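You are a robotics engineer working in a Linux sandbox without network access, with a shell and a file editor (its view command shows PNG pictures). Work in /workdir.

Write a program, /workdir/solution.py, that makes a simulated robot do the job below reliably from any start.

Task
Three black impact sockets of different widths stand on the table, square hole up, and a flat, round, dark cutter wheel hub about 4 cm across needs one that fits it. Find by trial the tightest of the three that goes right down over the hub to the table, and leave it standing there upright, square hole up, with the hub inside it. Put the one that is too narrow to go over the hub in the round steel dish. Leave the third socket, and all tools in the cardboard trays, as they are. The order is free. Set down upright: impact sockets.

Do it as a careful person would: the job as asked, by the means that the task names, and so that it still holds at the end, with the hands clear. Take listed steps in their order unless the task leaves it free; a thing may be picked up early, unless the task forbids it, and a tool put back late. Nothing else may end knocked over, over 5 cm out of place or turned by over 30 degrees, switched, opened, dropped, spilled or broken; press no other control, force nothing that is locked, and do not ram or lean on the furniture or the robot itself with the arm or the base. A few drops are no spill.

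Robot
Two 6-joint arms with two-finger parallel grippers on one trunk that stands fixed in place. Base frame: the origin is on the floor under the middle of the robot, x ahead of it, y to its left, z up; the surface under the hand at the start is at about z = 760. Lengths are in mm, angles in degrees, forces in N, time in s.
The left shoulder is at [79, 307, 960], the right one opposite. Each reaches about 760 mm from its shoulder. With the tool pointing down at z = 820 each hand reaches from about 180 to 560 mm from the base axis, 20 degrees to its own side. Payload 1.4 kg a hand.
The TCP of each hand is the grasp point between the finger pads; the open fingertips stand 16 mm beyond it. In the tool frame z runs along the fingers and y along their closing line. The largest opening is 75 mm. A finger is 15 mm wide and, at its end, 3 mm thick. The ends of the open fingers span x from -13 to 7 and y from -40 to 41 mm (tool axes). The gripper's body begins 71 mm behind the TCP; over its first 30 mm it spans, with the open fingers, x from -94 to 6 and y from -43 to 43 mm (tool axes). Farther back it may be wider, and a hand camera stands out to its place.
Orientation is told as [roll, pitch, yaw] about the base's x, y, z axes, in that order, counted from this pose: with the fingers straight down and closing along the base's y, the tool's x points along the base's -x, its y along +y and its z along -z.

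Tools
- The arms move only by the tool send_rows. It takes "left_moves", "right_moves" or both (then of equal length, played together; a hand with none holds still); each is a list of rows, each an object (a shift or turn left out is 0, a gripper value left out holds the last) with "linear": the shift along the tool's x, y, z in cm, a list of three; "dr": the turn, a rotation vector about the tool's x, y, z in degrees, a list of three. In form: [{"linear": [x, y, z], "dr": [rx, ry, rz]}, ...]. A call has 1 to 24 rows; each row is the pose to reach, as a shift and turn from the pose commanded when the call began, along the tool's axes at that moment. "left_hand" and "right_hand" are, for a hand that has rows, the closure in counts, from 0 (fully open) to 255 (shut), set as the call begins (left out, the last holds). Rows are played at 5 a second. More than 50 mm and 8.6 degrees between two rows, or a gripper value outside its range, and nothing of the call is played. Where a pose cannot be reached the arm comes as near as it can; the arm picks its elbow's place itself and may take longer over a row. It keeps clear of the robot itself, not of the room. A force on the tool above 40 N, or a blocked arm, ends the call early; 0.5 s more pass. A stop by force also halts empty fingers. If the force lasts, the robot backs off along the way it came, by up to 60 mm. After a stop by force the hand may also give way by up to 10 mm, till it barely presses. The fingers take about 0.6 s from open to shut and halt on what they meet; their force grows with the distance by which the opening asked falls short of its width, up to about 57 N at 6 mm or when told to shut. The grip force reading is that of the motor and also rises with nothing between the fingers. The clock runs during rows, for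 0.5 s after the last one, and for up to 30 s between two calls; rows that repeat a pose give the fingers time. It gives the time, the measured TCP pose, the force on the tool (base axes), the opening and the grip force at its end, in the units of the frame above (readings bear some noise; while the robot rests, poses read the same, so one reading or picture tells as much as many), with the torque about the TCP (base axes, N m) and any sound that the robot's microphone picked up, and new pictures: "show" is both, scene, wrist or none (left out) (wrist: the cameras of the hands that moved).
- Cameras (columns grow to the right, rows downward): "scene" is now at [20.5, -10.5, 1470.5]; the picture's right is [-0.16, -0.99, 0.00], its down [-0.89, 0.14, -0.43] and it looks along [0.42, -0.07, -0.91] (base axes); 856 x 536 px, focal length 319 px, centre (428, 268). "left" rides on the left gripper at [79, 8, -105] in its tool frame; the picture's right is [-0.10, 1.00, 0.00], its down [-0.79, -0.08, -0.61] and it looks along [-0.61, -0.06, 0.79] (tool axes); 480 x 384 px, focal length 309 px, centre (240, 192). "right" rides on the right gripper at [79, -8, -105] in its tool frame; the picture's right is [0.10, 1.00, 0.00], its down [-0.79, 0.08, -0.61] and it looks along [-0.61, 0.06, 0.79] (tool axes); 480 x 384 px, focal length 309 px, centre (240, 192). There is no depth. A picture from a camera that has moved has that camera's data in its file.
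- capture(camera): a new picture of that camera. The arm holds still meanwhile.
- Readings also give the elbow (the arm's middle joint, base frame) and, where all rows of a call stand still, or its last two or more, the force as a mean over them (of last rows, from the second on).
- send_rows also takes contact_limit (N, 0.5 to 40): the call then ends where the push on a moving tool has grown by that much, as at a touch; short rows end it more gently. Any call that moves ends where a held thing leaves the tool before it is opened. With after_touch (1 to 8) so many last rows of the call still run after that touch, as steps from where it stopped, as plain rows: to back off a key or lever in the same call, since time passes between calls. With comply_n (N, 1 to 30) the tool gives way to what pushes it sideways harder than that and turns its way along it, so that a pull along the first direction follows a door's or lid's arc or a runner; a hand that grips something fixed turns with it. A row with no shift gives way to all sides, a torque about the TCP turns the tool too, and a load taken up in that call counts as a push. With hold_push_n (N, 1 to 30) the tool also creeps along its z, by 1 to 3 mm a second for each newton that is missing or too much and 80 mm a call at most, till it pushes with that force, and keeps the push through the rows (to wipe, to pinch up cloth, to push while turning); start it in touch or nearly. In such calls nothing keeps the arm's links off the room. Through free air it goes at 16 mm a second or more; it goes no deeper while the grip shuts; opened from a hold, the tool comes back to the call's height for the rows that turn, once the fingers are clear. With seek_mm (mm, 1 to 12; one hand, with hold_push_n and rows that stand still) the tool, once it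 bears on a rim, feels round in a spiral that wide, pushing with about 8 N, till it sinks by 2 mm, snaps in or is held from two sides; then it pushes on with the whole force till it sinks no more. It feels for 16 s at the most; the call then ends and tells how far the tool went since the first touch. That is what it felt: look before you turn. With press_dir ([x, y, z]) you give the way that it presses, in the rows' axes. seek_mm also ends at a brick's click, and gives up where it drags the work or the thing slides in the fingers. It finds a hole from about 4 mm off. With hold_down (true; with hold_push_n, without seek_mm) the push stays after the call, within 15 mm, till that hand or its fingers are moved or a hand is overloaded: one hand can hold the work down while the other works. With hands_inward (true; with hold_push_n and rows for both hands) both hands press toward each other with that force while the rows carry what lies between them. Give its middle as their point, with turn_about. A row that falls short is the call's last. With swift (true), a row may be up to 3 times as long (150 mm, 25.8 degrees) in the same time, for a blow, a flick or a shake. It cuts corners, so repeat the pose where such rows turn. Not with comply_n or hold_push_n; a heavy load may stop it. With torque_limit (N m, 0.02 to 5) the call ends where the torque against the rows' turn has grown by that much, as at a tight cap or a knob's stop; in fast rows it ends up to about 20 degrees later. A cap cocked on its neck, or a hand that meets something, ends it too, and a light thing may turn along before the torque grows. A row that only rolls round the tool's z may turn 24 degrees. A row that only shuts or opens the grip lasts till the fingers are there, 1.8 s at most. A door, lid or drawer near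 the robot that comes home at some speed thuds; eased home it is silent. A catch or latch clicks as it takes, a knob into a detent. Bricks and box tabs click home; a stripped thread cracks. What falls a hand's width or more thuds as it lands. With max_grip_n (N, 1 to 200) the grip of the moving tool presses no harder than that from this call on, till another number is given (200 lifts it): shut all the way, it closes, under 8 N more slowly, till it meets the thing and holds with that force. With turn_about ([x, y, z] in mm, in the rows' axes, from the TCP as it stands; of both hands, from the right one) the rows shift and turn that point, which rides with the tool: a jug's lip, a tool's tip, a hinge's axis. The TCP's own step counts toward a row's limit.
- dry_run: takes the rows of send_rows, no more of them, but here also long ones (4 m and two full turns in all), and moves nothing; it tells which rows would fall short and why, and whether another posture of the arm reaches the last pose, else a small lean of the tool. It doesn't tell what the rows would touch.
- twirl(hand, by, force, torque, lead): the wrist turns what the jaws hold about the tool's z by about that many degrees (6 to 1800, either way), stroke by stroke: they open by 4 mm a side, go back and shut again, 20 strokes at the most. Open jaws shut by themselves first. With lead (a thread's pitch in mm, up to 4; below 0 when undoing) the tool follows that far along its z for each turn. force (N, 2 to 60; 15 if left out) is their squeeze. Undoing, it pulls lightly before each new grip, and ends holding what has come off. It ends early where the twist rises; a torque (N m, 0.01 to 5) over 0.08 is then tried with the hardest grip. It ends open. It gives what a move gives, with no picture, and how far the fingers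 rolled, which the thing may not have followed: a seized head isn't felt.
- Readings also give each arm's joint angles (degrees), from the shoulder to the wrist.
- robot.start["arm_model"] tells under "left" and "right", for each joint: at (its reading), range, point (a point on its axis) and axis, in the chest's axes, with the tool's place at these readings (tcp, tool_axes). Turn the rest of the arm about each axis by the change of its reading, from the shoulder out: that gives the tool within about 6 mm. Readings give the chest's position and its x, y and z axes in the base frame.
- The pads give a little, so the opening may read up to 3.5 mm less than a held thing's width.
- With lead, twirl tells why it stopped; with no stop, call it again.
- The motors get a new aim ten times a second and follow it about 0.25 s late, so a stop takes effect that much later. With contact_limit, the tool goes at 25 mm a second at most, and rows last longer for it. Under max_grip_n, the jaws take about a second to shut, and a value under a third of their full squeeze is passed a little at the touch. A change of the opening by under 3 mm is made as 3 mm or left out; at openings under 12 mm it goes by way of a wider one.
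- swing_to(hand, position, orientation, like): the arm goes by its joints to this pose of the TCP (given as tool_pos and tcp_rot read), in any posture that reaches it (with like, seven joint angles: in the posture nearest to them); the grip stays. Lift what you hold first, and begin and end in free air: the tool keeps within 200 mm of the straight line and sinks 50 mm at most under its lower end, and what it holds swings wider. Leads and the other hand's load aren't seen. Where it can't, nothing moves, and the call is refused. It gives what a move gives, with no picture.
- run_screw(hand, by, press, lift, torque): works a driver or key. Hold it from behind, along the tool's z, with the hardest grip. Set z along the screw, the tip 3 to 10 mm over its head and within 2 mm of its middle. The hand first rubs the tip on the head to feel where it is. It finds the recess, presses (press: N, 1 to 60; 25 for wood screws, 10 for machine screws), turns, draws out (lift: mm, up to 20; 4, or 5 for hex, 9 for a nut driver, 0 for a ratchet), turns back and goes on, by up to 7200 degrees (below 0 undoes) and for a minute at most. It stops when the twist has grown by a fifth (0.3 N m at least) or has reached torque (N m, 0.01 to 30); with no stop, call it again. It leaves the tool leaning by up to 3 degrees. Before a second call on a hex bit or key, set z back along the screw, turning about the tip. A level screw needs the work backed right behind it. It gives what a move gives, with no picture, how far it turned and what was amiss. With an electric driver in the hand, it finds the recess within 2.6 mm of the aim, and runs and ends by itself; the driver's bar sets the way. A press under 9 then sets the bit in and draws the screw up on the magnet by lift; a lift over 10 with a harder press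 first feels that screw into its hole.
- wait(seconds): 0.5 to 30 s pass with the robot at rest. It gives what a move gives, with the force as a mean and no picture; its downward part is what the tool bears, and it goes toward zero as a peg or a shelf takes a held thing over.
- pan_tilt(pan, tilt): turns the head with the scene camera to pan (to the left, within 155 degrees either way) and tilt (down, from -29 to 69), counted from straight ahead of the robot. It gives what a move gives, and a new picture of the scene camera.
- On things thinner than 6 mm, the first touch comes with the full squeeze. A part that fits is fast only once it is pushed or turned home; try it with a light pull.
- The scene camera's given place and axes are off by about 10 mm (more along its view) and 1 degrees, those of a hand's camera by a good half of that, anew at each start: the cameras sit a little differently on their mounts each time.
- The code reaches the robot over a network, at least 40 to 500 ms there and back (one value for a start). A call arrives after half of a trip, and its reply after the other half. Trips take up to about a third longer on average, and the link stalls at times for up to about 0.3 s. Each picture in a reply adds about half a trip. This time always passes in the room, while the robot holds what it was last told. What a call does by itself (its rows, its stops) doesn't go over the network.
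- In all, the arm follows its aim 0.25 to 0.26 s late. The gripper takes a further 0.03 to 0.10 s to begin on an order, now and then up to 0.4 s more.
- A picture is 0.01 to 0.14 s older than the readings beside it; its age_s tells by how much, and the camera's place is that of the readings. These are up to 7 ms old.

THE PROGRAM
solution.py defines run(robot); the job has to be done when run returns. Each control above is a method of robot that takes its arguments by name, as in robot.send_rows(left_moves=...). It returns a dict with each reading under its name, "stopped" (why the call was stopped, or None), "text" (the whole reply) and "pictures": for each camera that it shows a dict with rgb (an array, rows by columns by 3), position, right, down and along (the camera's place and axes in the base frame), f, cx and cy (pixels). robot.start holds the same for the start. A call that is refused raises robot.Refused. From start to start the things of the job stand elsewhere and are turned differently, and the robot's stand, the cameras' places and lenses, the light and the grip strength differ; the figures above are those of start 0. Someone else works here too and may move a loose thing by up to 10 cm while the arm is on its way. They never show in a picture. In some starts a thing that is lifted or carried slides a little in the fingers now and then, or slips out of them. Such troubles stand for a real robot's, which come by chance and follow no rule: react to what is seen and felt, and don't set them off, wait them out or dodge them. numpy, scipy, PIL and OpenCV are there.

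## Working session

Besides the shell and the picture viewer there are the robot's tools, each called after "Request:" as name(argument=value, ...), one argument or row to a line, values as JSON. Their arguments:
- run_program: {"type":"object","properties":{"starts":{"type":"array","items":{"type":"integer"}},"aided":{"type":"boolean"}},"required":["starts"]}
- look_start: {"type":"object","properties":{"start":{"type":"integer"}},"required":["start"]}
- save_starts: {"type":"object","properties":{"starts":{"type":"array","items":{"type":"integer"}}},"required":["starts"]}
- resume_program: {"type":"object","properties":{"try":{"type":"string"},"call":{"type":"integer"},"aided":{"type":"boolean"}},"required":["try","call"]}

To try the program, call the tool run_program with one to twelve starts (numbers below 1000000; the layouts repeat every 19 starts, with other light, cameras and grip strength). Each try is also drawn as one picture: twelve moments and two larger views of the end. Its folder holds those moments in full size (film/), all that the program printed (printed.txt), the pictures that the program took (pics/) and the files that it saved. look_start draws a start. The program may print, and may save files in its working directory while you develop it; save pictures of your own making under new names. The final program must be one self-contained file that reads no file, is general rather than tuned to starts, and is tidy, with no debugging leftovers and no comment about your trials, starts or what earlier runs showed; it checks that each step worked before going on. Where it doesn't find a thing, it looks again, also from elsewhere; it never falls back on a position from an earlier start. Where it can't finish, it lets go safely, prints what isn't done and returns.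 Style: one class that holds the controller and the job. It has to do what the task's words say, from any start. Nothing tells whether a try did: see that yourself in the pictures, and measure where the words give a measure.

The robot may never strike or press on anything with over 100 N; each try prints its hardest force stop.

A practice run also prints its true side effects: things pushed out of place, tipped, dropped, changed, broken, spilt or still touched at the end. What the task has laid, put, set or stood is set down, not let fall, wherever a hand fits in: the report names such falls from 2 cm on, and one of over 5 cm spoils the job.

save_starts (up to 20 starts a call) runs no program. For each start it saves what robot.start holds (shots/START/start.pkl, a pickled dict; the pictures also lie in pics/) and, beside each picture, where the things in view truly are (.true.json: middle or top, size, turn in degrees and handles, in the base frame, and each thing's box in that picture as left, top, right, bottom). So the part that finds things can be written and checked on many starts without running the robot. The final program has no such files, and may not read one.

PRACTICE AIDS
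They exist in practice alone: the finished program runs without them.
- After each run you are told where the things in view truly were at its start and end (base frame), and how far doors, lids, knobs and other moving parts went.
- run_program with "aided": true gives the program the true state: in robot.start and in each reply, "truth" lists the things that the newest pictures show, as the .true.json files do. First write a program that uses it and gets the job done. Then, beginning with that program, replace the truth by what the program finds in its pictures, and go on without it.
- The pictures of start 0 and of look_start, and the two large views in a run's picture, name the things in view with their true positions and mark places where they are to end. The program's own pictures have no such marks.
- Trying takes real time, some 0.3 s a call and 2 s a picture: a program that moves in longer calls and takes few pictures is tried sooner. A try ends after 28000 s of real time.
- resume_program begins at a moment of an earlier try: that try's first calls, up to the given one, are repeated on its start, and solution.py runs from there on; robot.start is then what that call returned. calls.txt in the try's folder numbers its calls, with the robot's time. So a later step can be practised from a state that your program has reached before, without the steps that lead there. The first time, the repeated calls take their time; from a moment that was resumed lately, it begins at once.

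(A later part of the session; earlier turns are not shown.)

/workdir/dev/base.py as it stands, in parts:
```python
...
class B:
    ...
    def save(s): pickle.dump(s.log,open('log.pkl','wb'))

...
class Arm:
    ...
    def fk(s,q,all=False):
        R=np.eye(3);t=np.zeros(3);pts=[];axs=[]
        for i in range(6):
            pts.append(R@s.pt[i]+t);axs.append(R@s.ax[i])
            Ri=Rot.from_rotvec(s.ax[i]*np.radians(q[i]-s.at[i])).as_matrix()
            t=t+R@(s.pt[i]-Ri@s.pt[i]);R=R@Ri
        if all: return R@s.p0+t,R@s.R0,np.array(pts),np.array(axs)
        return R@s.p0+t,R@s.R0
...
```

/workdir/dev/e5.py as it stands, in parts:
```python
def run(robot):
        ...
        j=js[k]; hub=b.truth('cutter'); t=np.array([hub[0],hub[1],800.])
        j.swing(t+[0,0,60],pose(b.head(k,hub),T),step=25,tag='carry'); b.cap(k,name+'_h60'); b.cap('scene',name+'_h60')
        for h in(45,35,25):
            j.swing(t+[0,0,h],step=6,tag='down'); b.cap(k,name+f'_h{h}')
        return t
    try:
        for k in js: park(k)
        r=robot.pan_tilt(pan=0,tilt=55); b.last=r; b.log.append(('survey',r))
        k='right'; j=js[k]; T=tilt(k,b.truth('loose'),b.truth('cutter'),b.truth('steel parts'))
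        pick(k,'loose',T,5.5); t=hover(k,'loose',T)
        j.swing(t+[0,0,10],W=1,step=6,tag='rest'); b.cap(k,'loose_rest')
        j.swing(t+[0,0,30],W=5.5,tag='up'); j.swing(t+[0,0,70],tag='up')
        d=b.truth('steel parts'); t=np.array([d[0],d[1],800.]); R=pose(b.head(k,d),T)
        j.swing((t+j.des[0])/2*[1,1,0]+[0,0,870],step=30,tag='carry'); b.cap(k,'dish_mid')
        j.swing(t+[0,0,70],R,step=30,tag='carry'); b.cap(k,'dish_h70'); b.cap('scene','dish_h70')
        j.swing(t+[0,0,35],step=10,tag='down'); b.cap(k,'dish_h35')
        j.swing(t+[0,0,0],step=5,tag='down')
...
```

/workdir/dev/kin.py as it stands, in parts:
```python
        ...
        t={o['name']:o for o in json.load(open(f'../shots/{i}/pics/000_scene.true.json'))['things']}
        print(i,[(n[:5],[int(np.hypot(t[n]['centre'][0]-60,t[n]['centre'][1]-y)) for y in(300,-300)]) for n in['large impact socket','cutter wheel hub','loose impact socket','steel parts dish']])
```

View /tmp/m.png

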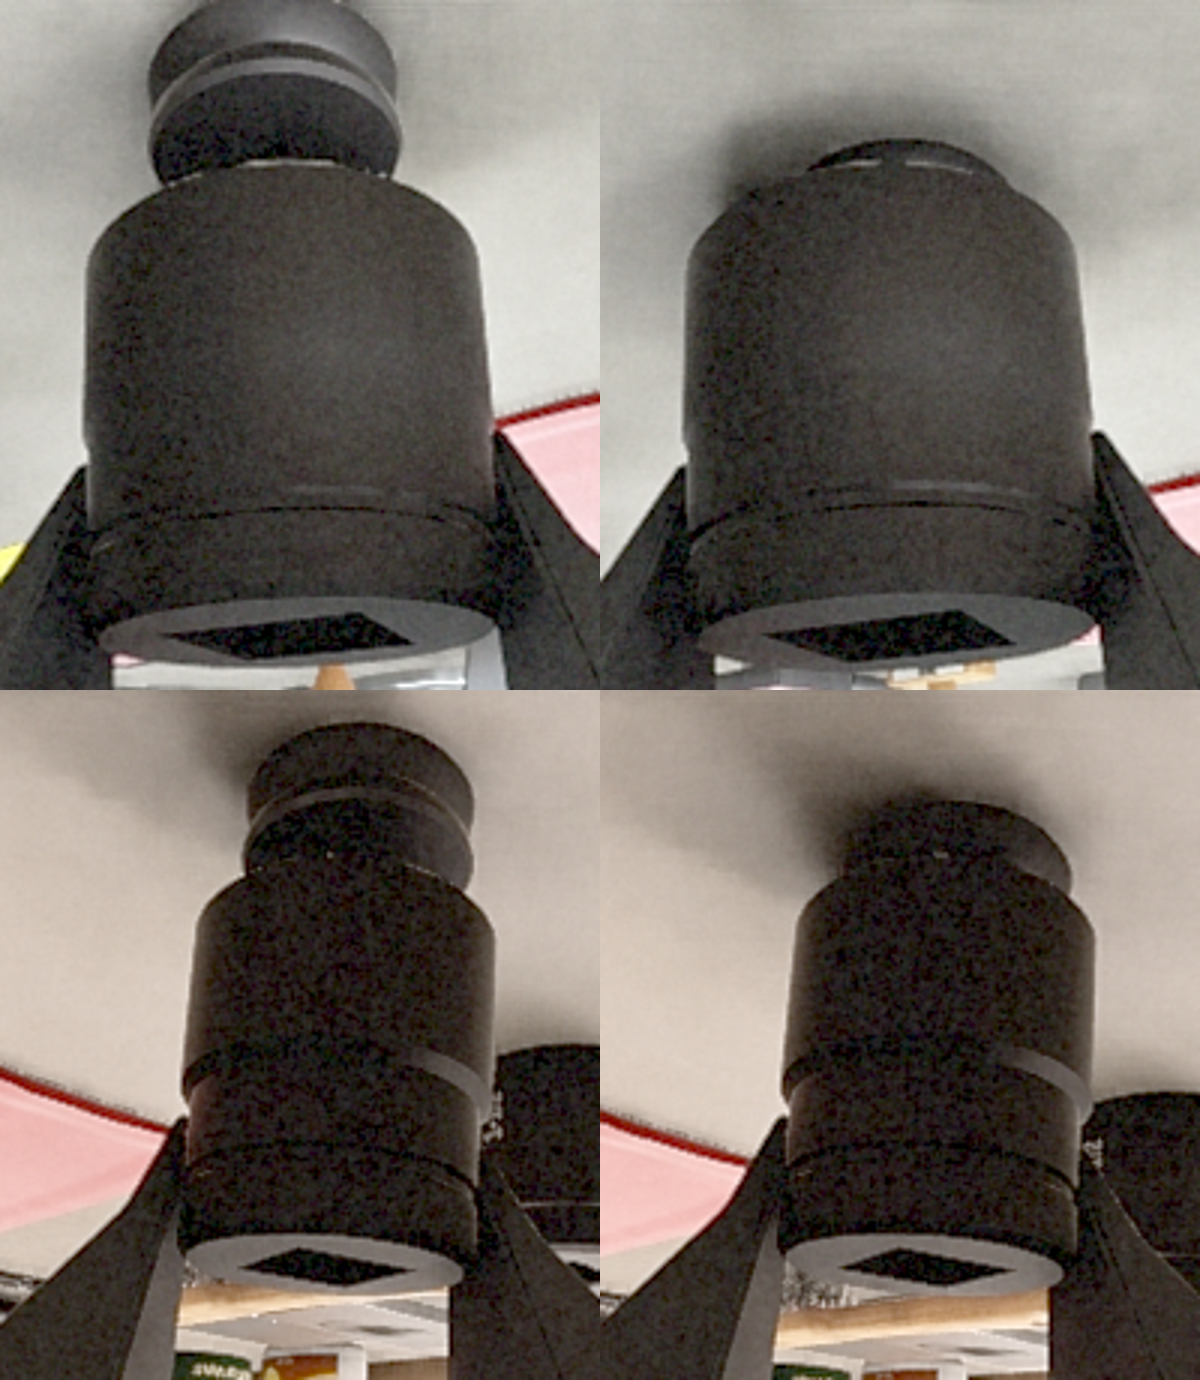

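```bash
cd /workdir; python3 - <<'E'
import pickle,numpy as np,sys
sys.path.insert(0,'dev')
from base import *
np.set_printoptions(suppress=True,linewidth=200,precision=2)
L=pickle.load(open('runs/007_start4/log.pkl','rb'))
rec=pickle.load(open('runs/007_start4/rec.pkl','rb'))['left']
A=Arm(L[0][1],'left')
i0=[i for i,r in enumerate(rec) if r[0]=='j3'][0]
c0=rec[i0-1][1][-1];m0=rec[i0-1][2]; print(m0,c0)
p0,R0_=A.fk(m0); off=R0_.T@np.array([0,0,-40.])
for r in rec[i0:i0+96]:
    p,R=A.fk(r[2]); print(r[0],(r[1][-1]-c0),(r[2]-m0),(p+R@off-p0-R0_@off).round(1))
E
```

```text
[34.1  40.34 88.86 12.2  89.9   0.  ] [34.28 38.47 87.56  6.32 89.99 -0.01]
j3 [0.   0.   0.   0.15 0.   0.  ] [ 0.03  0.03  0.38 -0.41  0.02  0.02] [-0.7  0.2 -1.7]
j3 [0.  0.  0.  0.3 0.  0. ] [ 0.03  0.07  0.27 -0.25  0.02  0.03] [-0.9  0.2 -1.8]
j3 [0.   0.   0.   0.45 0.   0.  ] [ 0.04  0.16  0.55 -0.41  0.03  0.03] [-2.   0.9 -3.9]
j3 [0.  0.  0.  0.6 0.  0. ] [ 0.06  0.11  0.65 -0.55  0.04  0.05] [-1.9  0.7 -3.7]
j3 [0.   0.   0.   0.75 0.   0.  ] [ 0.06  0.07  0.76 -0.63  0.04  0.04] [-2.1  0.9 -3.9]
j3 [0.  0.  0.  0.9 0.  0. ] [ 0.11  0.07  0.71 -0.08  0.1   0.01] [-4.   1.9 -4.7]
j3 [0.   0.   0.   1.05 0.   0.  ] [ 0.12  0.09  0.69 -0.09  0.11  0.01] [-4.   1.8 -4.8]
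j3 [0.  0.  0.  1.2 0.  0. ] [ 0.11  0.07  0.71 -0.08  0.1   0.01] [-4.   1.9 -4.7]
j3 [0.   0.   0.   1.05 0.   0.  ] [ 0.11  0.08  0.71 -0.1   0.1   0.01] [-4.   1.9 -4.8]
j3 [0.  0.  0.  0.9 0.  0. ] [0.12 0.16 0.6  0.04 0.11 0.02] [-4.1  1.9 -5.1]
j3 [0.   0.   0.   0.75 0.   0.  ] [ 0.12  0.09  0.73 -0.12  0.12  0.02] [-4.1  1.8 -4.9]
j3 [0.  0.  0.  0.6 0.  0. ] [0.12 0.15 0.59 0.06 0.11 0.02] [-4.1  1.9 -5. ]
j3 [0.   0.   0.   0.45 0.   0.  ] [0.13 0.18 0.59 0.03 0.12 0.03] [-4.1  1.8 -5.2]
j3 [0.  0.  0.  0.3 0.  0. ] [ 0.11  0.16  0.68 -0.74  0.11  0.01] [-1.6  0.3 -4. ]
j3 [0.   0.   0.   0.15 0.   0.  ] [ 0.1   0.17  0.72 -0.78  0.1   0.  ] [-1.6  0.4 -4.2]
j3 [0. 0. 0. 0. 0. 0.] [ 0.09  0.17  0.68 -0.75  0.1  -0.  ] [-1.5  0.4 -4.1]
j3 [ 0.    0.    0.   -0.15  0.    0.  ] [ 0.07  0.19  0.71 -0.79  0.08 -0.03] [-1.4  0.6 -4.3]
j3 [ 0.   0.   0.  -0.3  0.   0. ] [ 0.16  0.19  0.66 -1.15  0.14  0.04] [-0.3 -1.1 -3.3]
j3 [ 0.    0.    0.   -0.45  0.    0.  ] [ 0.14  0.16  0.74 -1.19  0.13  0.03] [-0.4 -0.9 -3.4]
j3 [ 0.   0.   0.  -0.6  0.   0. ] [ 0.11  0.2   0.63 -1.03  0.1   0.01] [-0.4 -0.5 -3.5]
j3 [ 0.    0.    0.   -0.45  0.    0.  ] [ 0.12  0.21  0.61 -1.02  0.11  0.01] [-0.4 -0.6 -3.5]
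j3 [ 0.   0.   0.  -0.3  0.   0. ] [ 0.13  0.21  0.62 -1.03  0.12  0.03] [-0.5 -0.7 -3.5]
j3 [ 0.    0.    0.   -0.15  0.    0.  ] [ 0.13  0.22  0.63 -1.05  0.12  0.03] [-0.5 -0.7 -3.6]
j3 [0. 0. 0. 0. 0. 0.] [ 0.12  0.22  0.65 -1.07  0.11  0.02] [-0.5 -0.6 -3.7]
j4 [0.   0.   0.   0.   0.15 0.  ] [ 0.13  0.19  0.68 -1.07  0.12  0.02] [-0.6 -0.6 -3.6]
j4 [0.  0.  0.  0.  0.3 0. ] [ 0.13  0.2   0.68 -1.08  0.12  0.02] [-0.6 -0.6 -3.7]
j4 [0.   0.   0.   0.   0.45 0.  ] [ 0.03  0.24  0.67 -1.11  0.06 -0.05] [-0.1 -0.  -3.9]
j4 [0.  0.  0.  0.  0.6 0. ] [ 0.1   0.2   0.76 -0.76  0.3   0.  ] [-1.6  1.2 -4.8]
j4 [0.   0.   0.   0.   0.75 0.  ] [ 0.09  0.21  0.72 -0.83  0.56  0.07] [-0.7  1.7 -4.5]
j4 [0.  0.  0.  0.  0.9 0. ] [ 0.11  0.19  0.74 -0.84  0.51  0.01] [-0.9  1.5 -4.5]
j4 [0.   0.   0.   0.   1.05 0.  ] [-0.01  0.28  0.54 -0.62  0.56  0.07] [-0.2  2.4 -4.5]
j4 [0.  0.  0.  0.  1.2 0. ] [ 0.22  0.26  0.56 -0.62  1.28  0.1 ] [-0.1  2.7 -4.4]
j4 [0.   0.   0.   0.   1.05 0.  ] [ 0.22  0.28  0.5  -0.58  1.28  0.1 ] [ 0.   2.6 -4.3]
j4 [0.  0.  0.  0.  0.9 0. ] [ 0.24  0.22  0.66 -0.77  1.29  0.11] [ 0.   2.5 -4.3]
j4 [0.   0.   0.   0.   0.75 0.  ] [ 0.14  0.23  0.63 -0.76  0.99  0.11] [ 0.   2.3 -4.3]
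j4 [0.  0.  0.  0.  0.6 0. ] [ 0.14  0.24  0.61 -0.75  0.92  0.03] [ 0.   2.2 -4.3]
j4 [0.   0.   0.   0.   0.45 0.  ] [ 0.14  0.23  0.61 -0.74  0.53  0.04] [-0.8  1.1 -4.2]
j4 [0.  0.  0.  0.  0.3 0. ] [ 0.13  0.25  0.66 -0.8   0.52  0.03] [-0.8  1.2 -4.5]
j4 [0.   0.   0.   0.   0.15 0.  ] [ 0.21  0.24  0.65 -0.78  0.51  0.01] [-1.2  0.6 -4.4]
j4 [0. 0. 0. 0. 0. 0.] [-0.01  0.24  0.66 -0.8   0.03 -0.09] [-0.9  1.  -4.5]
j4 [ 0.    0.    0.    0.   -0.15  0.  ] [ 0.14  0.29  0.63 -0.82 -0.04 -0.05] [-1.8 -0.5 -4.7]
j4 [ 0.   0.   0.   0.  -0.3  0. ] [ 0.17  0.28  0.65 -0.83 -0.02 -0.02] [-2.  -0.7 -4.7]
j4 [ 0.    0.    0.    0.   -0.45  0.  ] [ 0.17  0.28  0.66 -0.85 -0.06  0.05] [-2.1 -0.8 -4.8]
j4 [ 0.   0.   0.   0.  -0.6  0. ] [ 0.16  0.3   0.64 -0.84 -0.12 -0.03] [-2.1 -0.9 -4.8]
j4 [ 0.    0.    0.    0.   -0.45  0.  ] [ 0.17  0.28  0.67 -0.85 -0.12 -0.02] [-2.2 -0.9 -4.8]
j4 [ 0.   0.   0.   0.  -0.3  0. ] [ 0.14  0.28  0.69 -0.87 -0.13 -0.04] [-2.1 -0.7 -4.9]
j4 [ 0.    0.    0.    0.   -0.15  0.  ] [ 0.14  0.34  0.54 -0.68 -0.13 -0.04] [-2.1 -0.7 -4.9]
j4 [0. 0. 0. 0. 0. 0.] [ 0.13  0.33  0.6  -0.64 -0.04 -0.05] [-2.4  0.  -5.3]
j5 [0.  0.  0.  0.  0.  0.3] [ 0.12  0.33  0.56 -0.59 -0.1   0.25] [-2.6 -0.4 -5.1]
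j5 [0.  0.  0.  0.  0.  0.6] [ 0.16  0.35  0.6  -0.65 -0.08  0.28] [-2.8 -0.6 -5.4]
j5 [0.  0.  0.  0.  0.  0.9] [ 0.12  0.35  0.57 -0.62 -0.11  0.49] [-2.7 -0.7 -5.3]
j5 [0.  0.  0.  0.  0.  1.2] [ 0.12  0.35  0.6  -0.65 -0.03  0.72] [-2.8 -0.7 -5.4]
j5 [0.  0.  0.  0.  0.  1.5] [ 0.11  0.34  0.61 -0.67 -0.05  0.95] [-2.9 -0.9 -5.4]
j5 [0.  0.  0.  0.  0.  1.8] [ 0.11  0.35  0.63 -0.7  -0.1   1.26] [-3.2 -1.3 -5.5]
j5 [0.  0.  0.  0.  0.  2.1] [ 0.12  0.34  0.6  -0.66 -0.11  1.5 ] [-3.4 -1.7 -5.3]
j5 [0.  0.  0.  0.  0.  2.4] [ 0.12  0.36  0.58 -0.67 -0.1   1.9 ] [-3.5 -2.1 -5.3]
j5 [0.  0.  0.  0.  0.  2.1] [ 0.13  0.35  0.6  -0.67 -0.05  1.83] [-3.5 -2.  -5.3]
j5 [0.  0.  0.  0.  0.  1.8] [ 0.2   0.37  0.56 -0.64 -0.    1.64] [-3.6 -2.2 -5.3]
j5 [0.  0.  0.  0.  0.  1.5] [ 0.22  0.35  0.59 -0.66  0.08  1.74] [-3.7 -2.2 -5.3]
j5 [0.  0.  0.  0.  0.  1.2] [ 0.12  0.37  0.6  -0.68 -0.06  1.19] [-3.1 -1.2 -5.5]
j5 [0.  0.  0.  0.  0.  0.9] [ 0.11  0.38  0.56 -0.65 -0.06  1.19] [-3.  -1.2 -5.4]
j5 [0.  0.  0.  0.  0.  0.6] [ 0.15  0.39  0.6  -0.7  -0.05  0.83] [-3.  -1.1 -5.7]
j5 [0.  0.  0.  0.  0.  0.3] [ 0.15  0.39  0.58 -0.67 -0.1   0.51] [-2.8 -0.9 -5.6]
j5 [ 0.  0.  0.  0.  0. -0.] [ 0.11  0.33  0.6  -0.64 -0.07  0.16] [-2.4 -0.1 -5.3]
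j5 [ 0.   0.   0.   0.   0.  -0.3] [ 0.18  0.34  0.59 -0.63  0.03 -0.09] [-2.4 -0.1 -5.3]
j5 [ 0.   0.   0.   0.   0.  -0.6] [ 0.11  0.34  0.64 -0.68 -0.12 -0.15] [-2.4  0.1 -5.5]
j5 [ 0.   0.   0.   0.   0.  -0.9] [ 0.14  0.38  0.65 -0.73 -0.05 -0.44] [-2.2  0.4 -5.8]
j5 [ 0.   0.   0.   0.   0.  -1.2] [ 0.13  0.35  0.62 -0.67 -0.1  -0.76] [-2.   0.5 -5.5]
j5 [ 0.   0.   0.   0.   0.  -0.9] [ 0.13  0.36  0.63 -0.69 -0.1  -0.76] [-2.   0.5 -5.6]
j5 [ 0.   0.   0.   0.   0.  -0.6] [ 0.14  0.37  0.61 -0.68 -0.09 -0.75] [-2.   0.4 -5.6]
j5 [ 0.   0.   0.   0.   0.  -0.3] [ 0.16  0.36  0.63 -0.69 -0.01 -0.27] [-2.3  0.1 -5.6]
j5 [ 0.  0.  0.  0.  0. -0.] [ 0.16  0.36  0.63 -0.69 -0.01 -0.27] [-2.3  0.1 -5.6]
j0 [ 0.06  0.    0.    0.    0.   -0.  ] [ 0.26  0.41  0.6  -0.71 -0.01 -0.27] [-2.7 -0.7 -5.8]
j0 [ 0.12  0.    0.    0.    0.   -0.  ] [ 0.23  0.41  0.6  -0.71  0.03 -0.22] [-2.5 -0.4 -5.8]
j0 [ 0.18  0.    0.    0.    0.   -0.  ] [ 0.28  0.41  0.59 -0.7   0.   -0.25] [-2.8 -0.9 -5.8]
j0 [ 0.24  0.    0.    0.    0.   -0.  ] [ 0.28  0.41  0.59 -0.7   0.   -0.25] [-2.8 -0.9 -5.8]
j0 [ 0.3  0.   0.   0.   0.  -0. ] [ 0.31  0.42  0.58 -0.7   0.02 -0.23] [-2.9 -1.1 -5.8]
j0 [ 0.36  0.    0.    0.    0.   -0.  ] [ 0.42  0.37  0.59 -0.66  0.09 -0.14] [-3.5 -1.8 -5.5]
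j0 [ 0.42  0.    0.    0.    0.   -0.  ] [ 0.4   0.37  0.61 -0.68 -0.02 -0.15] [-3.6 -1.9 -5.6]
j0 [ 0.48  0.    0.    0.    0.   -0.  ] [ 0.46  0.42  0.53 -0.65 -0.15 -0.19] [-4.  -2.8 -5.6]
j0 [ 0.42  0.    0.    0.    0.   -0.  ] [ 0.44  0.42  0.55 -0.67 -0.1  -0.12] [-3.9 -2.6 -5.7]
j0 [ 0.36  0.    0.    0.    0.   -0.  ] [ 0.44  0.42  0.55 -0.67 -0.1  -0.12] [-3.9 -2.6 -5.7]
j0 [ 0.3  0.   0.   0.   0.  -0. ] [ 0.33  0.47  0.47 -0.63 -0.17 -0.21] [-3.2 -2.  -5.7]
j0 [ 0.24  0.    0.    0.    0.   -0.  ] [ 0.35  0.47  0.48 -0.66 -0.15 -0.2 ] [-3.3 -2.1 -5.8]
j0 [ 0.18  0.    0.    0.    0.   -0.  ] [ 0.29  0.39  0.62 -0.72 -0.13 -0.16] [-3.3 -1.4 -5.8]
j0 [ 0.12  0.    0.    0.    0.   -0.  ] [ 0.29  0.41  0.6  -0.7  -0.13 -0.17] [-3.2 -1.4 -5.8]
j0 [ 0.06  0.    0.    0.    0.   -0.  ] [ 0.23  0.41  0.62 -0.73 -0.17 -0.21] [-3.  -1.  -5.9]
j0 [ 0.  0.  0.  0.  0. -0.] [ 0.23  0.41  0.62 -0.73 -0.11 -0.13] [-2.9 -0.9 -5.9]
j0 [-0.06  0.    0.    0.    0.   -0.  ] [ 0.19  0.41  0.6  -1.   -0.07 -0.08] [-1.5 -1.3 -5.2]
j0 [-0.12  0.    0.    0.    0.   -0.  ] [ 0.15  0.45  0.52 -0.77 -0.16 -0.2 ] [-1.9 -0.7 -5.6]
j0 [-0.18  0.    0.    0.    0.   -0.  ] [ 0.13  0.45  0.53 -0.77 -0.1  -0.13] [-1.8 -0.5 -5.6]
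j0 [-0.24  0.    0.    0.    0.   -0.  ] [ 0.11  0.47  0.56 -0.83  0.05 -0.07] [-1.5  0.  -5.9]
j0 [-0.18  0.    0.    0.    0.   -0.  ] [ 0.13  0.45  0.53 -0.78 -0.01 -0.14] [-1.6 -0.2 -5.6]
j0 [-0.12  0.    0.    0.    0.   -0.  ] [ 0.12  0.45  0.52 -0.77  0.05 -0.06] [-1.5 -0.1 -5.6]
j0 [-0.06  0.    0.    0.    0.   -0.  ] [ 0.23  0.48  0.57 -0.85  0.06 -0.05] [-2.1 -0.9 -6. ]
j0 [ 0.  0.  0.  0.  0. -0.] [ 0.26  0.47  0.56 -0.83  0.01 -0.11] [-2.3 -1.2 -5.9]
```

```bash
cd /workdir; cat > dev/vis.py <<'E'
import cv2
import numpy as np
from scipy.spatial.transform import Rotation as Rot

UP = np.array([0.0, 0.0, 1.0])
PROFILES = {
    "narrow": [(24.2, 0), (25, 0.8), (25, 28), (22.3, 31), (22.3, 54), (20.5, 56)],
    "middle": [(29.2, 0), (30, 0.8), (30, 31), (28.8, 33), (28.8, 54), (27, 56)],
    "wide": [(51, 0), (52, 1), (52, 48), (27, 58), (27, 82), (25, 84)],
    "hub": [(18.5, 0), (19.5, 1), (19.5, 2.5), (15, 7), (19.5, 11.5), (19.5, 12.5), (18, 14)],
}


def unit(v):
    return v / np.linalg.norm(v, axis=-1, keepdims=True)


def surface(profile, step=1.0, around=180):
    """Points on the solid of revolution with this (radius, height) profile."""
    corners = np.array(profile, float)
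    rings = [np.linspace(a, b, int(np.linalg.norm(b - a) / step) + 1, endpoint=False)
             for a, b in zip(corners, corners[1:])]
    r, z = np.vstack(rings + [corners[-1:]]).T
    phi = np.linspace(0, 2 * np.pi, around, endpoint=False)[:, None]
    return np.stack([r * np.cos(phi), r * np.sin(phi), z + 0 * phi], -1).reshape(-1, 3)


SURFACES = {k: surface(v) for k, v in PROFILES.items()}


def frame_along(axis):
    """A rotation that takes z to this axis."""
    side = unit(np.cross(axis, [1.0, 0, 0] if abs(axis[0]) < 0.9 else [0, 1.0, 0]))
    return np.column_stack([np.cross(side, axis), side, axis])


def make_view(pic):
    rgb = np.asarray(pic["rgb"], np.float32)
    grey = cv2.GaussianBlur(0.5 * (rgb.max(2) + rgb.mean(2)), (0, 0), 0.6)
    return {"grey": grey, "eye": np.array(pic["position"], float), "f": pic["f"],
            "axes": Rot.from_matrix([pic["right"], pic["down"], pic["along"]]).as_matrix(),
            "centre": np.array([pic["cx"], pic["cy"]]) - 0.5}


def project(view, points):
    local = (points - view["eye"]) @ view["axes"].T
    return view["f"] * local[..., :2] / np.maximum(local[..., 2:], 1.0) + view["centre"]


def sample(view, pixels, layer="grey"):
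    """Values at these pixels; NaN outside the picture."""
    flat = pixels.reshape(-1, pixels.shape[-2], 2).astype(np.float32)
    values = cv2.remap(view[layer], flat, None, cv2.INTER_LINEAR, borderValue=np.nan)
    return values.reshape(pixels.shape[:-1])


def outline(view, name, foot, axis=UP, count=120):
    """Points of the thing on its outline, from its foot, with their pixels and outward normals."""
    points = SURFACES[name] @ frame_along(axis).T
    pixels = project(view, foot + points)
    offset = pixels - project(view, foot + axis * PROFILES[name][-1][1] / 2)
    sector = (np.arctan2(offset[:, 1], offset[:, 0]) / (2 * np.pi) % 1 * count).astype(int)
    order = np.lexsort((-np.hypot(*offset.T), sector))
    keep = order[np.unique(sector[order], return_index=True)[1]]
    along = np.roll(pixels[keep], -1, 0) - np.roll(pixels[keep], 1, 0)
    return points[keep], pixels[keep], unit(along[:, ::-1] * [1, -1] + 1e-9)


def find_edges(view, pixels, normals, reach):
    """For each pixel the distance along its normal to a dark-to-light edge, and its contrast."""
    steps = np.arange(-reach - 2, reach + 2.1, 0.5)
    tangents = normals[:, ::-1] * [1, -1]
    line = pixels[:, None] + steps[:, None] * normals[:, None]
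    values = np.mean([sample(view, line + k * tangents[:, None]) for k in (-1, 0, 1)], 0)
    seen = np.isfinite(values).all(1)
    values = np.nan_to_num(values)
    slope = values[:, 4:] - values[:, :-4]
    mid = slope[:, 2:-2]
    before, after = slope[:, 1:-3], slope[:, 3:-1]
    contrast = mid / (values[:, :-8] + 25)
    merit = np.where((mid >= before) & (mid > after), contrast, 0) * np.exp(-0.5 * (steps[4:-4] / reach) ** 2)
    pick = np.arange(len(pixels)), merit.argmax(1)
    bend = np.minimum(before[pick] - 2 * mid[pick] + after[pick], -1e-6)
    shift = steps[4:-4][pick[1]] + 0.25 * np.clip((before[pick] - after[pick]) / bend, -1, 1)
    return shift, np.where(merit[pick] > 0, contrast[pick], 0) * seen, seen


def fit(view, name, foot, axis=UP, usable=None, reaches=(6, 4, 3, 2, 2), lean=0.07, rise=50.0):
    """Refines the thing's foot and axis on its outline; lean (rad) and rise (mm) are the play allowed."""
    foot0, axis0 = foot, axis
    for reach in reaches:
        points, pixels, normals = outline(view, name, foot, axis)
        shift, contrast, seen = find_edges(view, pixels, normals, reach)
        if usable is not None:
            seen &= usable(points @ axis, pixels)
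        strength = np.clip(contrast / 0.5, 0, 1) ** 2 * seen
        sides = frame_along(axis)[:, :2].T
        moves = [np.tile(e, (len(points), 1)) for e in np.eye(3)] + [np.outer(points @ axis, s) - np.outer(points @ s, axis) for s in sides]
        scales = [0.1] * 3 + [0.002] * 2
        slopes = np.column_stack([((project(view, foot + points + m * h) - pixels) * normals).sum(1) / h
                                  for m, h in zip(moves, scales)])
        stiffness = 1 / np.array([50.0, 50.0, rise, lean, lean]) ** 2
        drift = np.r_[foot - foot0, sides @ (axis - axis0)]
        step = np.zeros(5)
        for width in np.geomspace(reach, 0.5, 6):
            weight = strength / (1 + ((shift - slopes @ step) / width) ** 2) ** 2 / 0.5 ** 2
            normal = slopes.T @ (weight[:, None] * slopes) + np.diag(stiffness)
            step = np.linalg.solve(normal, slopes.T @ (weight * shift) - stiffness * drift)
        foot, axis = foot + step[:3], unit(axis + step[3:] @ sides)
    residual = shift - slopes @ step
    agree = (np.abs(residual) < 0.8) & (contrast > 0.2) & seen
    return {"foot": foot, "axis": axis, "seen": seen.mean(), "support": agree.sum() / max(seen.sum(), 1),
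            "spread": np.sqrt(np.diag(np.linalg.inv(normal)))[:3], "outline": pixels,
            "dbg": (points @ axis, pixels, normals, shift, residual, agree, seen, weight)}


def scores(view, name, feet, axis=UP, gap=2.0):
    """How well a dark thing of this shape, at each of these neighbouring places, explains the picture."""
    points, _, normals = outline(view, name, feet.mean(0), axis, 48)
    pixels = project(view, feet[:, None] + points)
    middle = pixels.mean(1, keepdims=True)
    outer, inner = sample(view, pixels + gap * normals), sample(view, pixels - gap * normals)
    body = np.maximum(sample(view, 0.7 * pixels + 0.3 * middle), sample(view, 0.3 * pixels + 0.7 * middle))
    edge = np.clip((outer - inner) / (outer + inner + 20) * 2.5, -0.3, 1)
    light = np.clip((body - 80) / 50, 0, 1)
    return np.nansum(edge - light, 1) / len(points)


def grid(centre, spans, steps):
    ranges = [np.arange(-int(a / b), int(a / b) + 1) * b for a, b in zip(spans, steps)]
    return centre + np.stack(np.meshgrid(*ranges, indexing="ij"), -1).reshape(-1, 3)


def locate(view, name, foot, axis=UP, spans=(30, 30, 24), steps=(3, 3, 2), usable=None, **play):
    feet = grid(foot, spans, steps)
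    merit = np.concatenate([scores(view, name, part, axis, 3.0) for part in np.array_split(feet, len(feet) // 4000 + 1)])
    found = fit(view, name, feet[merit.argmax()], axis, usable, **play)
    found["merit"] = merit.max()
    return found
E
cat > dev/dv.py <<'E'
import pickle,numpy as np,sys,cv2,glob
sys.path.insert(0,'/workdir/dev')
from PIL import Image
np.set_printoptions(suppress=True,linewidth=200,precision=2)
NAMES={'narrow':'loose impact','middle':'large impact','wide':'giant impact','hub':'cutter wheel','dish':'steel parts'}
H={'narrow':56,'middle':56,'wide':84,'hub':14,'dish':42}
def truth(r,n):
    for o in r.get('truth') or []:
        if o['name'].startswith(NAMES[n]) and 'centre' in o: return np.array(o['centre'])-[0,0,H[n]/2],o
    return None,None
def draw(pic,fits,k=3,box=None,gamma=.6):
    a=(255*(np.array(pic['rgb'])/255.)**gamma).astype('uint8')
    if box is None:
        P=np.vstack([f['outline'] for f in fits]); c=((P.min(0)+P.max(0))/2).astype(int); h=int(200/k)
        x0=int(np.clip(c[0]-h,0,a.shape[1]-2*h));y0=int(np.clip(c[1]-h,0,a.shape[0]-2*h)); box=(x0,y0,x0+2*h,y0+2*h)
    a=cv2.resize(a[box[1]:box[3],box[0]:box[2]],None,fx=k,fy=k,interpolation=cv2.INTER_CUBIC)
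    for f in fits:
        z,px,n,sh,res,ag,seen,w=f['dbg']
        for p,g,s in zip(px,ag,seen):
            q=((p-box[:2]+.5)*k-.5)
            cv2.circle(a,(int(round(q[0])),int(round(q[1]))),1,(0,255,0) if g else (255,0,0) if s else (0,100,255),-1)
    return a
def sheet(ims,cols,out='/tmp/m.png',labels=None):
    h=max(i.shape[0] for i in ims);w=max(i.shape[1] for i in ims)
    W=np.zeros((h*((len(ims)+cols-1)//cols),w*cols,3),'uint8')
    for j,i in enumerate(ims):
        i=i.copy()
        if labels: cv2.putText(i,labels[j],(3,14),0,.45,(255,255,0),1)
        W[j//cols*h:j//cols*h+i.shape[0],j%cols*w:j%cols*w+i.shape[1]]=i
    Image.fromarray(W).save(out)
E
cat > /tmp/t1.py <<'E'
import sys; sys.path.insert(0,'/workdir/dev')
from dv import *; from vis import *; import time
ims=[];lab=[]
for run in ('007_start4','007_start8'):
    L=pickle.load(open(f'/workdir/runs/{run}/log.pkl','rb'))
    for t,r in L:
        if t.split('_')[-1] in('mid','near','at') and t[0]=='l':
            n='narrow' if t.startswith('loose') else 'middle'; k='right' if n=='narrow' else 'left'
            pic=r['pictures'][k]; v=make_view(pic); p,_=truth(r,n); t0=time.time()
            f=locate(v,n,p); print(run,t,f['foot']-p,np.degrees(f['axis'][:2]),'sup %.2f seen %.2f merit %.2f'%(f['support'],f['seen'],f['merit']),f['spread'],round(time.time()-t0,2))
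            ims.append(draw(pic,[f],2)); lab.append(t)
sheet(ims,3,labels=lab)
E
python3 /tmp/t1.py
```

```text
007_start4 loose_mid [ 15.9    8.3  -15.21] [0.55 0.18] sup 0.95 seen 1.00 merit 1.00 [0.54 0.27 0.21] 0.08
007_start4 loose_near [ 14.68  10.92 -13.87] [ 0.89 -0.25] sup 0.86 seen 1.00 merit 1.00 [0.39 0.22 0.15] 0.07
007_start4 loose_at [ 13.41  13.33 -12.36] [0.86 1.56] sup 0.74 seen 1.00 merit 0.93 [0.27 0.18 0.11] 0.07
007_start4 large_mid [-1.26 -2.24 -5.84] [ 0.93 -1.61] sup 0.94 seen 1.00 merit 1.00 [0.38 0.2  0.17] 0.07
007_start4 large_near [ 0.07  0.24 -4.84] [ 0.86 -1.5 ] sup 0.88 seen 1.00 merit 1.00 [0.26 0.14 0.12] 0.07
007_start4 large_at [ 0.46  1.49 -3.88] [ 0.63 -1.94] sup 0.82 seen 1.00 merit 0.94 [0.17 0.1  0.08] 0.08
007_start8 loose_mid [  2.78  -3.29 -23.18] [1.18 4.85] sup 0.84 seen 1.00 merit 0.99 [0.52 0.17 0.2 ] 0.07
007_start8 loose_near [ -1.76  -6.38 -17.25] [2.74 5.32] sup 0.84 seen 0.56 merit 0.43 [0.23 0.19 0.1 ] 0.06
007_start8 loose_at [ 15.06   3.28 -16.31] [-5.99 -0.6 ] sup 0.39 seen 0.42 merit 0.37 [2.17 1.11 0.2 ] 0.06
007_start8 large_mid [ 9.91 -6.96  7.94] [-1.35  1.8 ] sup 0.95 seen 1.00 merit 1.00 [0.4  0.19 0.1 ] 0.07
007_start8 large_near [ 7.61 -9.02  7.21] [-1.05  1.71] sup 0.82 seen 1.00 merit 0.98 [0.28 0.14 0.08] 0.08
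007_start8 large_at [ 6.84 -9.32  7.04] [-2.13  2.38] sup 0.86 seen 1.00 merit 0.90 [0.12 0.08 0.09] 0.08
```

View /tmp/m.png

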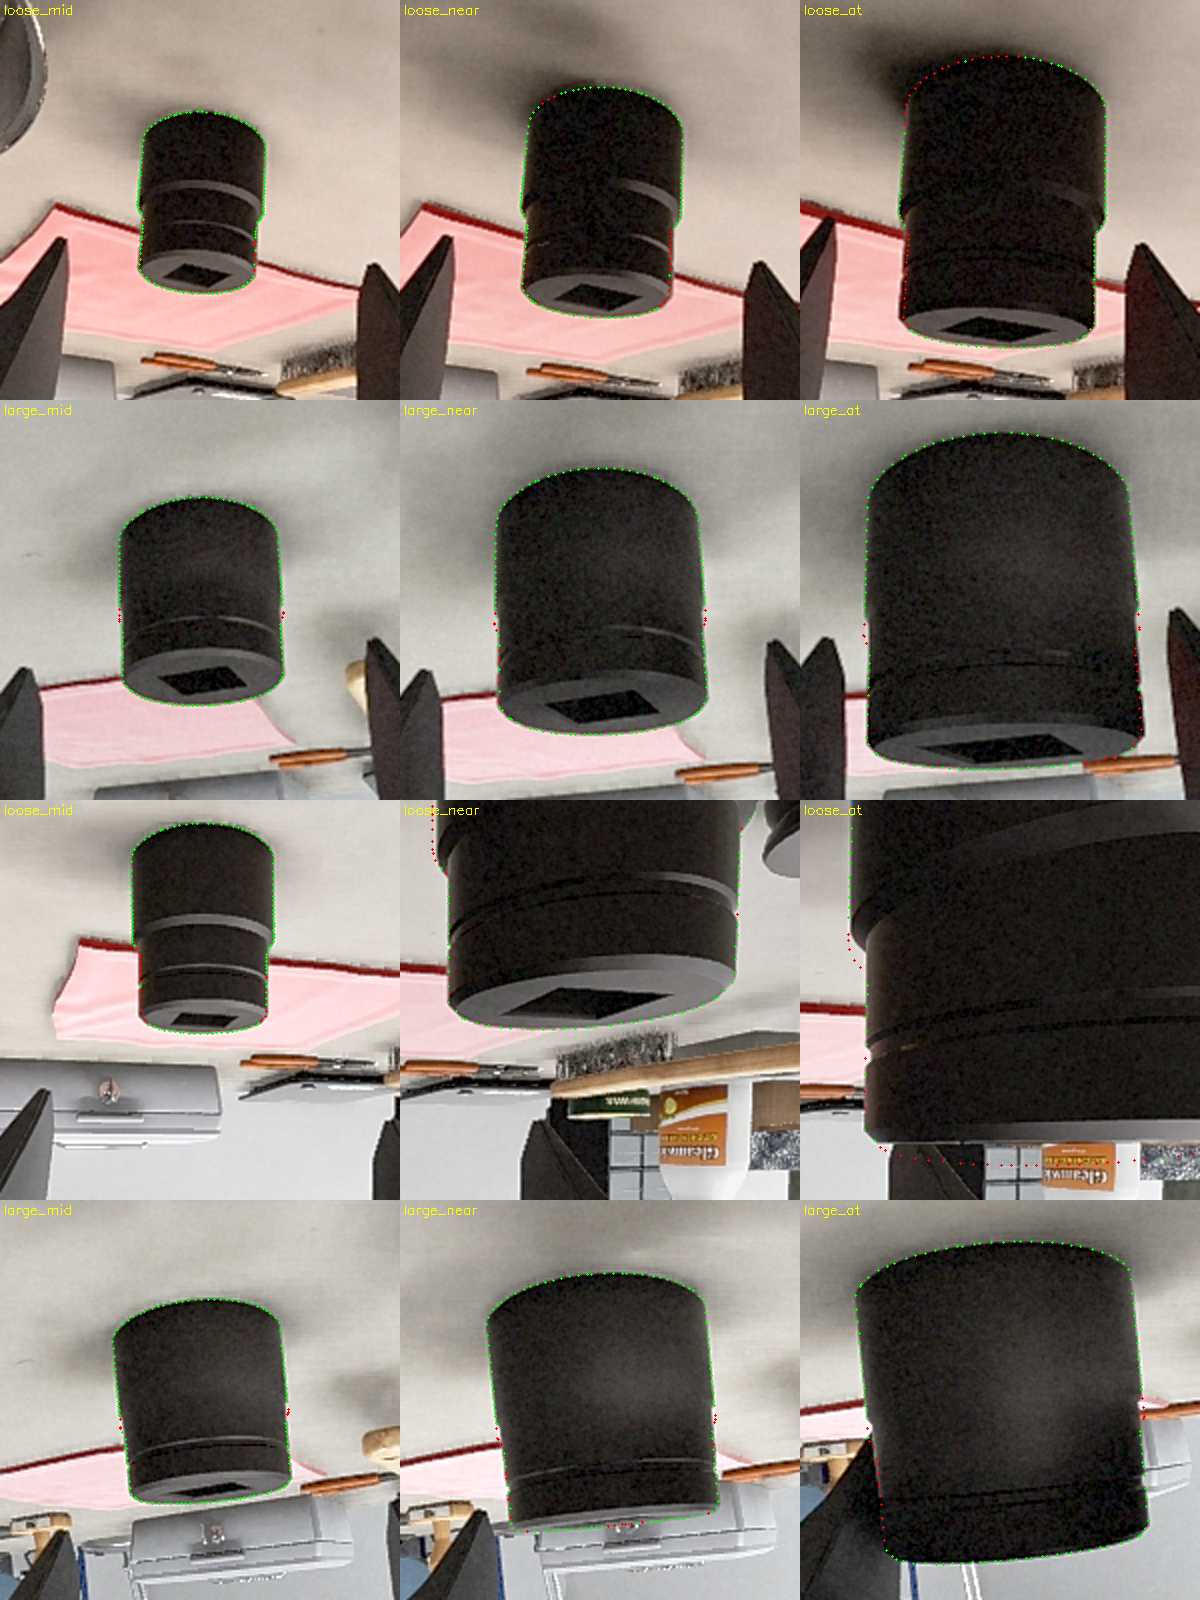

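```bash
cd /workdir; cat > /tmp/t2.py <<'E'
import sys; sys.path.insert(0,'/workdir/dev')
from dv import *; from vis import *; import time
data={n:[] for n in PROFILES}
for run in sorted(glob.glob('/workdir/runs/*')):
    L=pickle.load(open(f'{run}/log.pkl','rb'))
    for t,r in L:
        for k,pic in (r.get('pictures') or {}).items():
            if k=='scene': continue
            v=None
            for n in PROFILES:
                p,o=truth(r,n)
                if p is None or abs(p[2]-760)>.6 or o.get('tilt',0)>2: continue
                v=v or make_view(pic); d=np.linalg.norm(p-v['eye'])
                if d>(330 if n=='wide' else 260): continue
                if n!='hub' and n!='wide' and r[k+'_gripper_width']<70: continue
                px=project(v,p+[0,0,H[n]/2])
                if not(20<px[0]<460 and 0<px[1]<380): continue
                f=locate(v,n,p,spans=(24,24,30),steps=(3,3,3))
                if f['support']>.6 and f['seen']>.7:
                    data[n].append((run[-10:],t,k,pic,f)); print(n,run[-10:],t,k,int(d),f['foot']-p,np.degrees(f['axis'][:2]),'%.2f %.2f'%(f['support'],f['seen']))
pickle.dump(data,open('/tmp/cal.pkl','wb'))
E
python3 /tmp/t2.py | sort | cut -c1-120
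```

```text
hub 002_start0 c left 253 [-10.98  -0.64   6.71] [-1.66  0.83] 1.00 0.93
hub 002_start0 grip left 214 [ 15.04 -19.36  30.58] [-0.49 -2.23] 0.70 0.78
hub 002_start0 lift left 230 [-11.59   1.29  10.17] [-1.57 -0.34] 0.99 0.72
hub 003_start0 c left 249 [ 18.39 -35.24  23.72] [-2.29  3.12] 0.75 1.00
hub 003_start2 b left 240 [19.77 -7.49  9.94] [-1.53 -0.46] 0.96 1.00
hub 003_start2 over left 166 [ 12.84 -14.49  15.86] [-3.64  1.17] 0.76 1.00
hub 004_start8 b left 246 [11.15 -3.02 11.8 ] [-1.25  1.87] 0.95 1.00
hub 004_start8 b left 246 [11.25 -3.15 11.8 ] [-1.35  1.84] 0.95 1.00
hub 004_start8 b left 246 [11.42 -3.29 11.78] [-1.35  1.91] 0.95 1.00
hub 006_start8 b left 246 [11.24 -2.84 11.8 ] [-1.36  1.76] 0.94 1.00
hub 006_start8 b left 246 [11.5  -3.16 11.72] [-1.54  1.88] 0.94 1.00
hub 007_start4 large_near left 238 [-8.95  6.44 -5.37] [ 0.03 -1.43] 0.99 0.80
hub 007_start4 loose_h25 right 161 [10.44 13.73 -9.33] [-0.51 -1.27] 0.63 1.00
hub 007_start4 loose_mid right 257 [-3.6  19.58 35.04] [-3.03 -5.51] 0.62 1.00
hub 007_start8 large_rest left 135 [ 2.96 -9.26  9.34] [-1.06  2.56] 0.90 1.00
hub 007_start8 open left 139 [ 22.73 -25.2    2.79] [ 3.54 -1.44] 0.68 1.00
middle 002_start0 b left 225 [-9.78 -2.75  5.63] [-1.4   0.05] 0.94 1.00
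middle 002_start0 c left 198 [-10.49  -3.24   5.96] [-1.36 -0.15] 0.89 1.00
middle 002_start0 d left 151 [-12.34  -4.33   5.84] [-0.72  0.06] 0.82 1.00
middle 003_start0 b left 213 [-16.2  -18.2    3.34] [-0.45  0.3 ] 0.91 0.85
middle 003_start2 b left 213 [16.41 -7.54 11.02] [-1.52 -0.61] 0.94 1.00
middle 003_start2 c left 188 [14.6  -9.68  9.87] [-1.4  -0.59] 0.92 1.00
middle 003_start2 d left 139 [ 12.83 -12.36   9.81] [-2.17  0.02] 0.88 1.00
middle 004_start8 b left 204 [ 9.6  -4.86  7.66] [-1.16  1.73] 0.95 1.00
middle 004_start8 b left 204 [ 9.66 -4.88  7.73] [-1.21  1.73] 0.95 1.00
middle 004_start8 b left 204 [ 9.74 -4.89  7.74] [-1.29  1.79] 0.95 1.00
middle 005_start2 b left 200 [10.21 -5.04  9.72] [2.18 1.04] 0.63 1.00
middle 005_start2 b left 201 [17.66 -2.73 11.16] [-2.6  0.3] 0.80 1.00
middle 006_start8 b left 204 [ 9.7  -4.73  7.67] [-1.1  1.9] 0.93 1.00
middle 006_start8 b left 204 [ 9.74 -4.76  7.65] [-1.15  1.87] 0.95 1.00
middle 007_start4 large_at left 149 [ 0.45  1.5  -3.87] [ 0.63 -1.94] 0.82 1.00
middle 007_start4 large_mid left 243 [-1.26 -2.25 -5.84] [ 0.93 -1.59] 0.94 1.00
middle 007_start4 large_near left 192 [ 0.07  0.24 -4.84] [ 0.87 -1.49] 0.88 1.00
middle 007_start4 open left 168 [ 1.3   2.49 -2.76] [ 0.56 -1.34] 0.87 1.00
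middle 007_start8 large_at left 135 [ 6.84 -9.32  7.04] [-2.13  2.38] 0.86 1.00
middle 007_start8 large_mid left 231 [ 9.91 -6.96  7.94] [-1.35  1.8 ] 0.95 1.00
middle 007_start8 large_near left 177 [ 7.6  -9.02  7.21] [-1.04  1.7 ] 0.82 1.00
narrow 007_start4 loose_at right 144 [ 13.41  13.33 -12.36] [0.86 1.56] 0.74 1.00
narrow 007_start4 loose_mid right 241 [ 15.91   8.3  -15.22] [0.53 0.19] 0.96 1.00
narrow 007_start4 loose_near right 188 [ 14.68  10.92 -13.87] [ 0.89 -0.25] 0.86 1.00
narrow 007_start8 loose_mid right 235 [  2.78  -3.29 -23.18] [1.18 4.85] 0.84 1.00
narrow 007_start8 open left 185 [  8.33 -12.49  11.45] [-0.68  2.39] 0.71 1.00
```

```bash
cd /workdir; cat > /tmp/t3.py <<'E'
import sys; sys.path.insert(0,'/workdir/dev')
from dv import *; from vis import *
data=pickle.load(open('/tmp/cal.pkl','rb'))
ims=[];lab=[]
for run,t,k,pic,f in data['hub']:
    if (run,t) in(('003_start2','over'),('007_start8','large_rest'),('007_start4','loose_h25'),('007_start8','open'),('003_start2','b'),('002_start0','c')):
        P=f['outline'];c=((P.min(0)+P.max(0))/2).astype(int); x0=int(np.clip(c[0]-60,0,360));y0=max(c[1]-45,0)
        ims.append(draw(pic,[f],5,(x0,y0,x0+120,y0+90))); lab.append(run+t)
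sheet(ims,2,labels=lab)
E
python3 /tmp/t3.py
```

```text
(no output)
```

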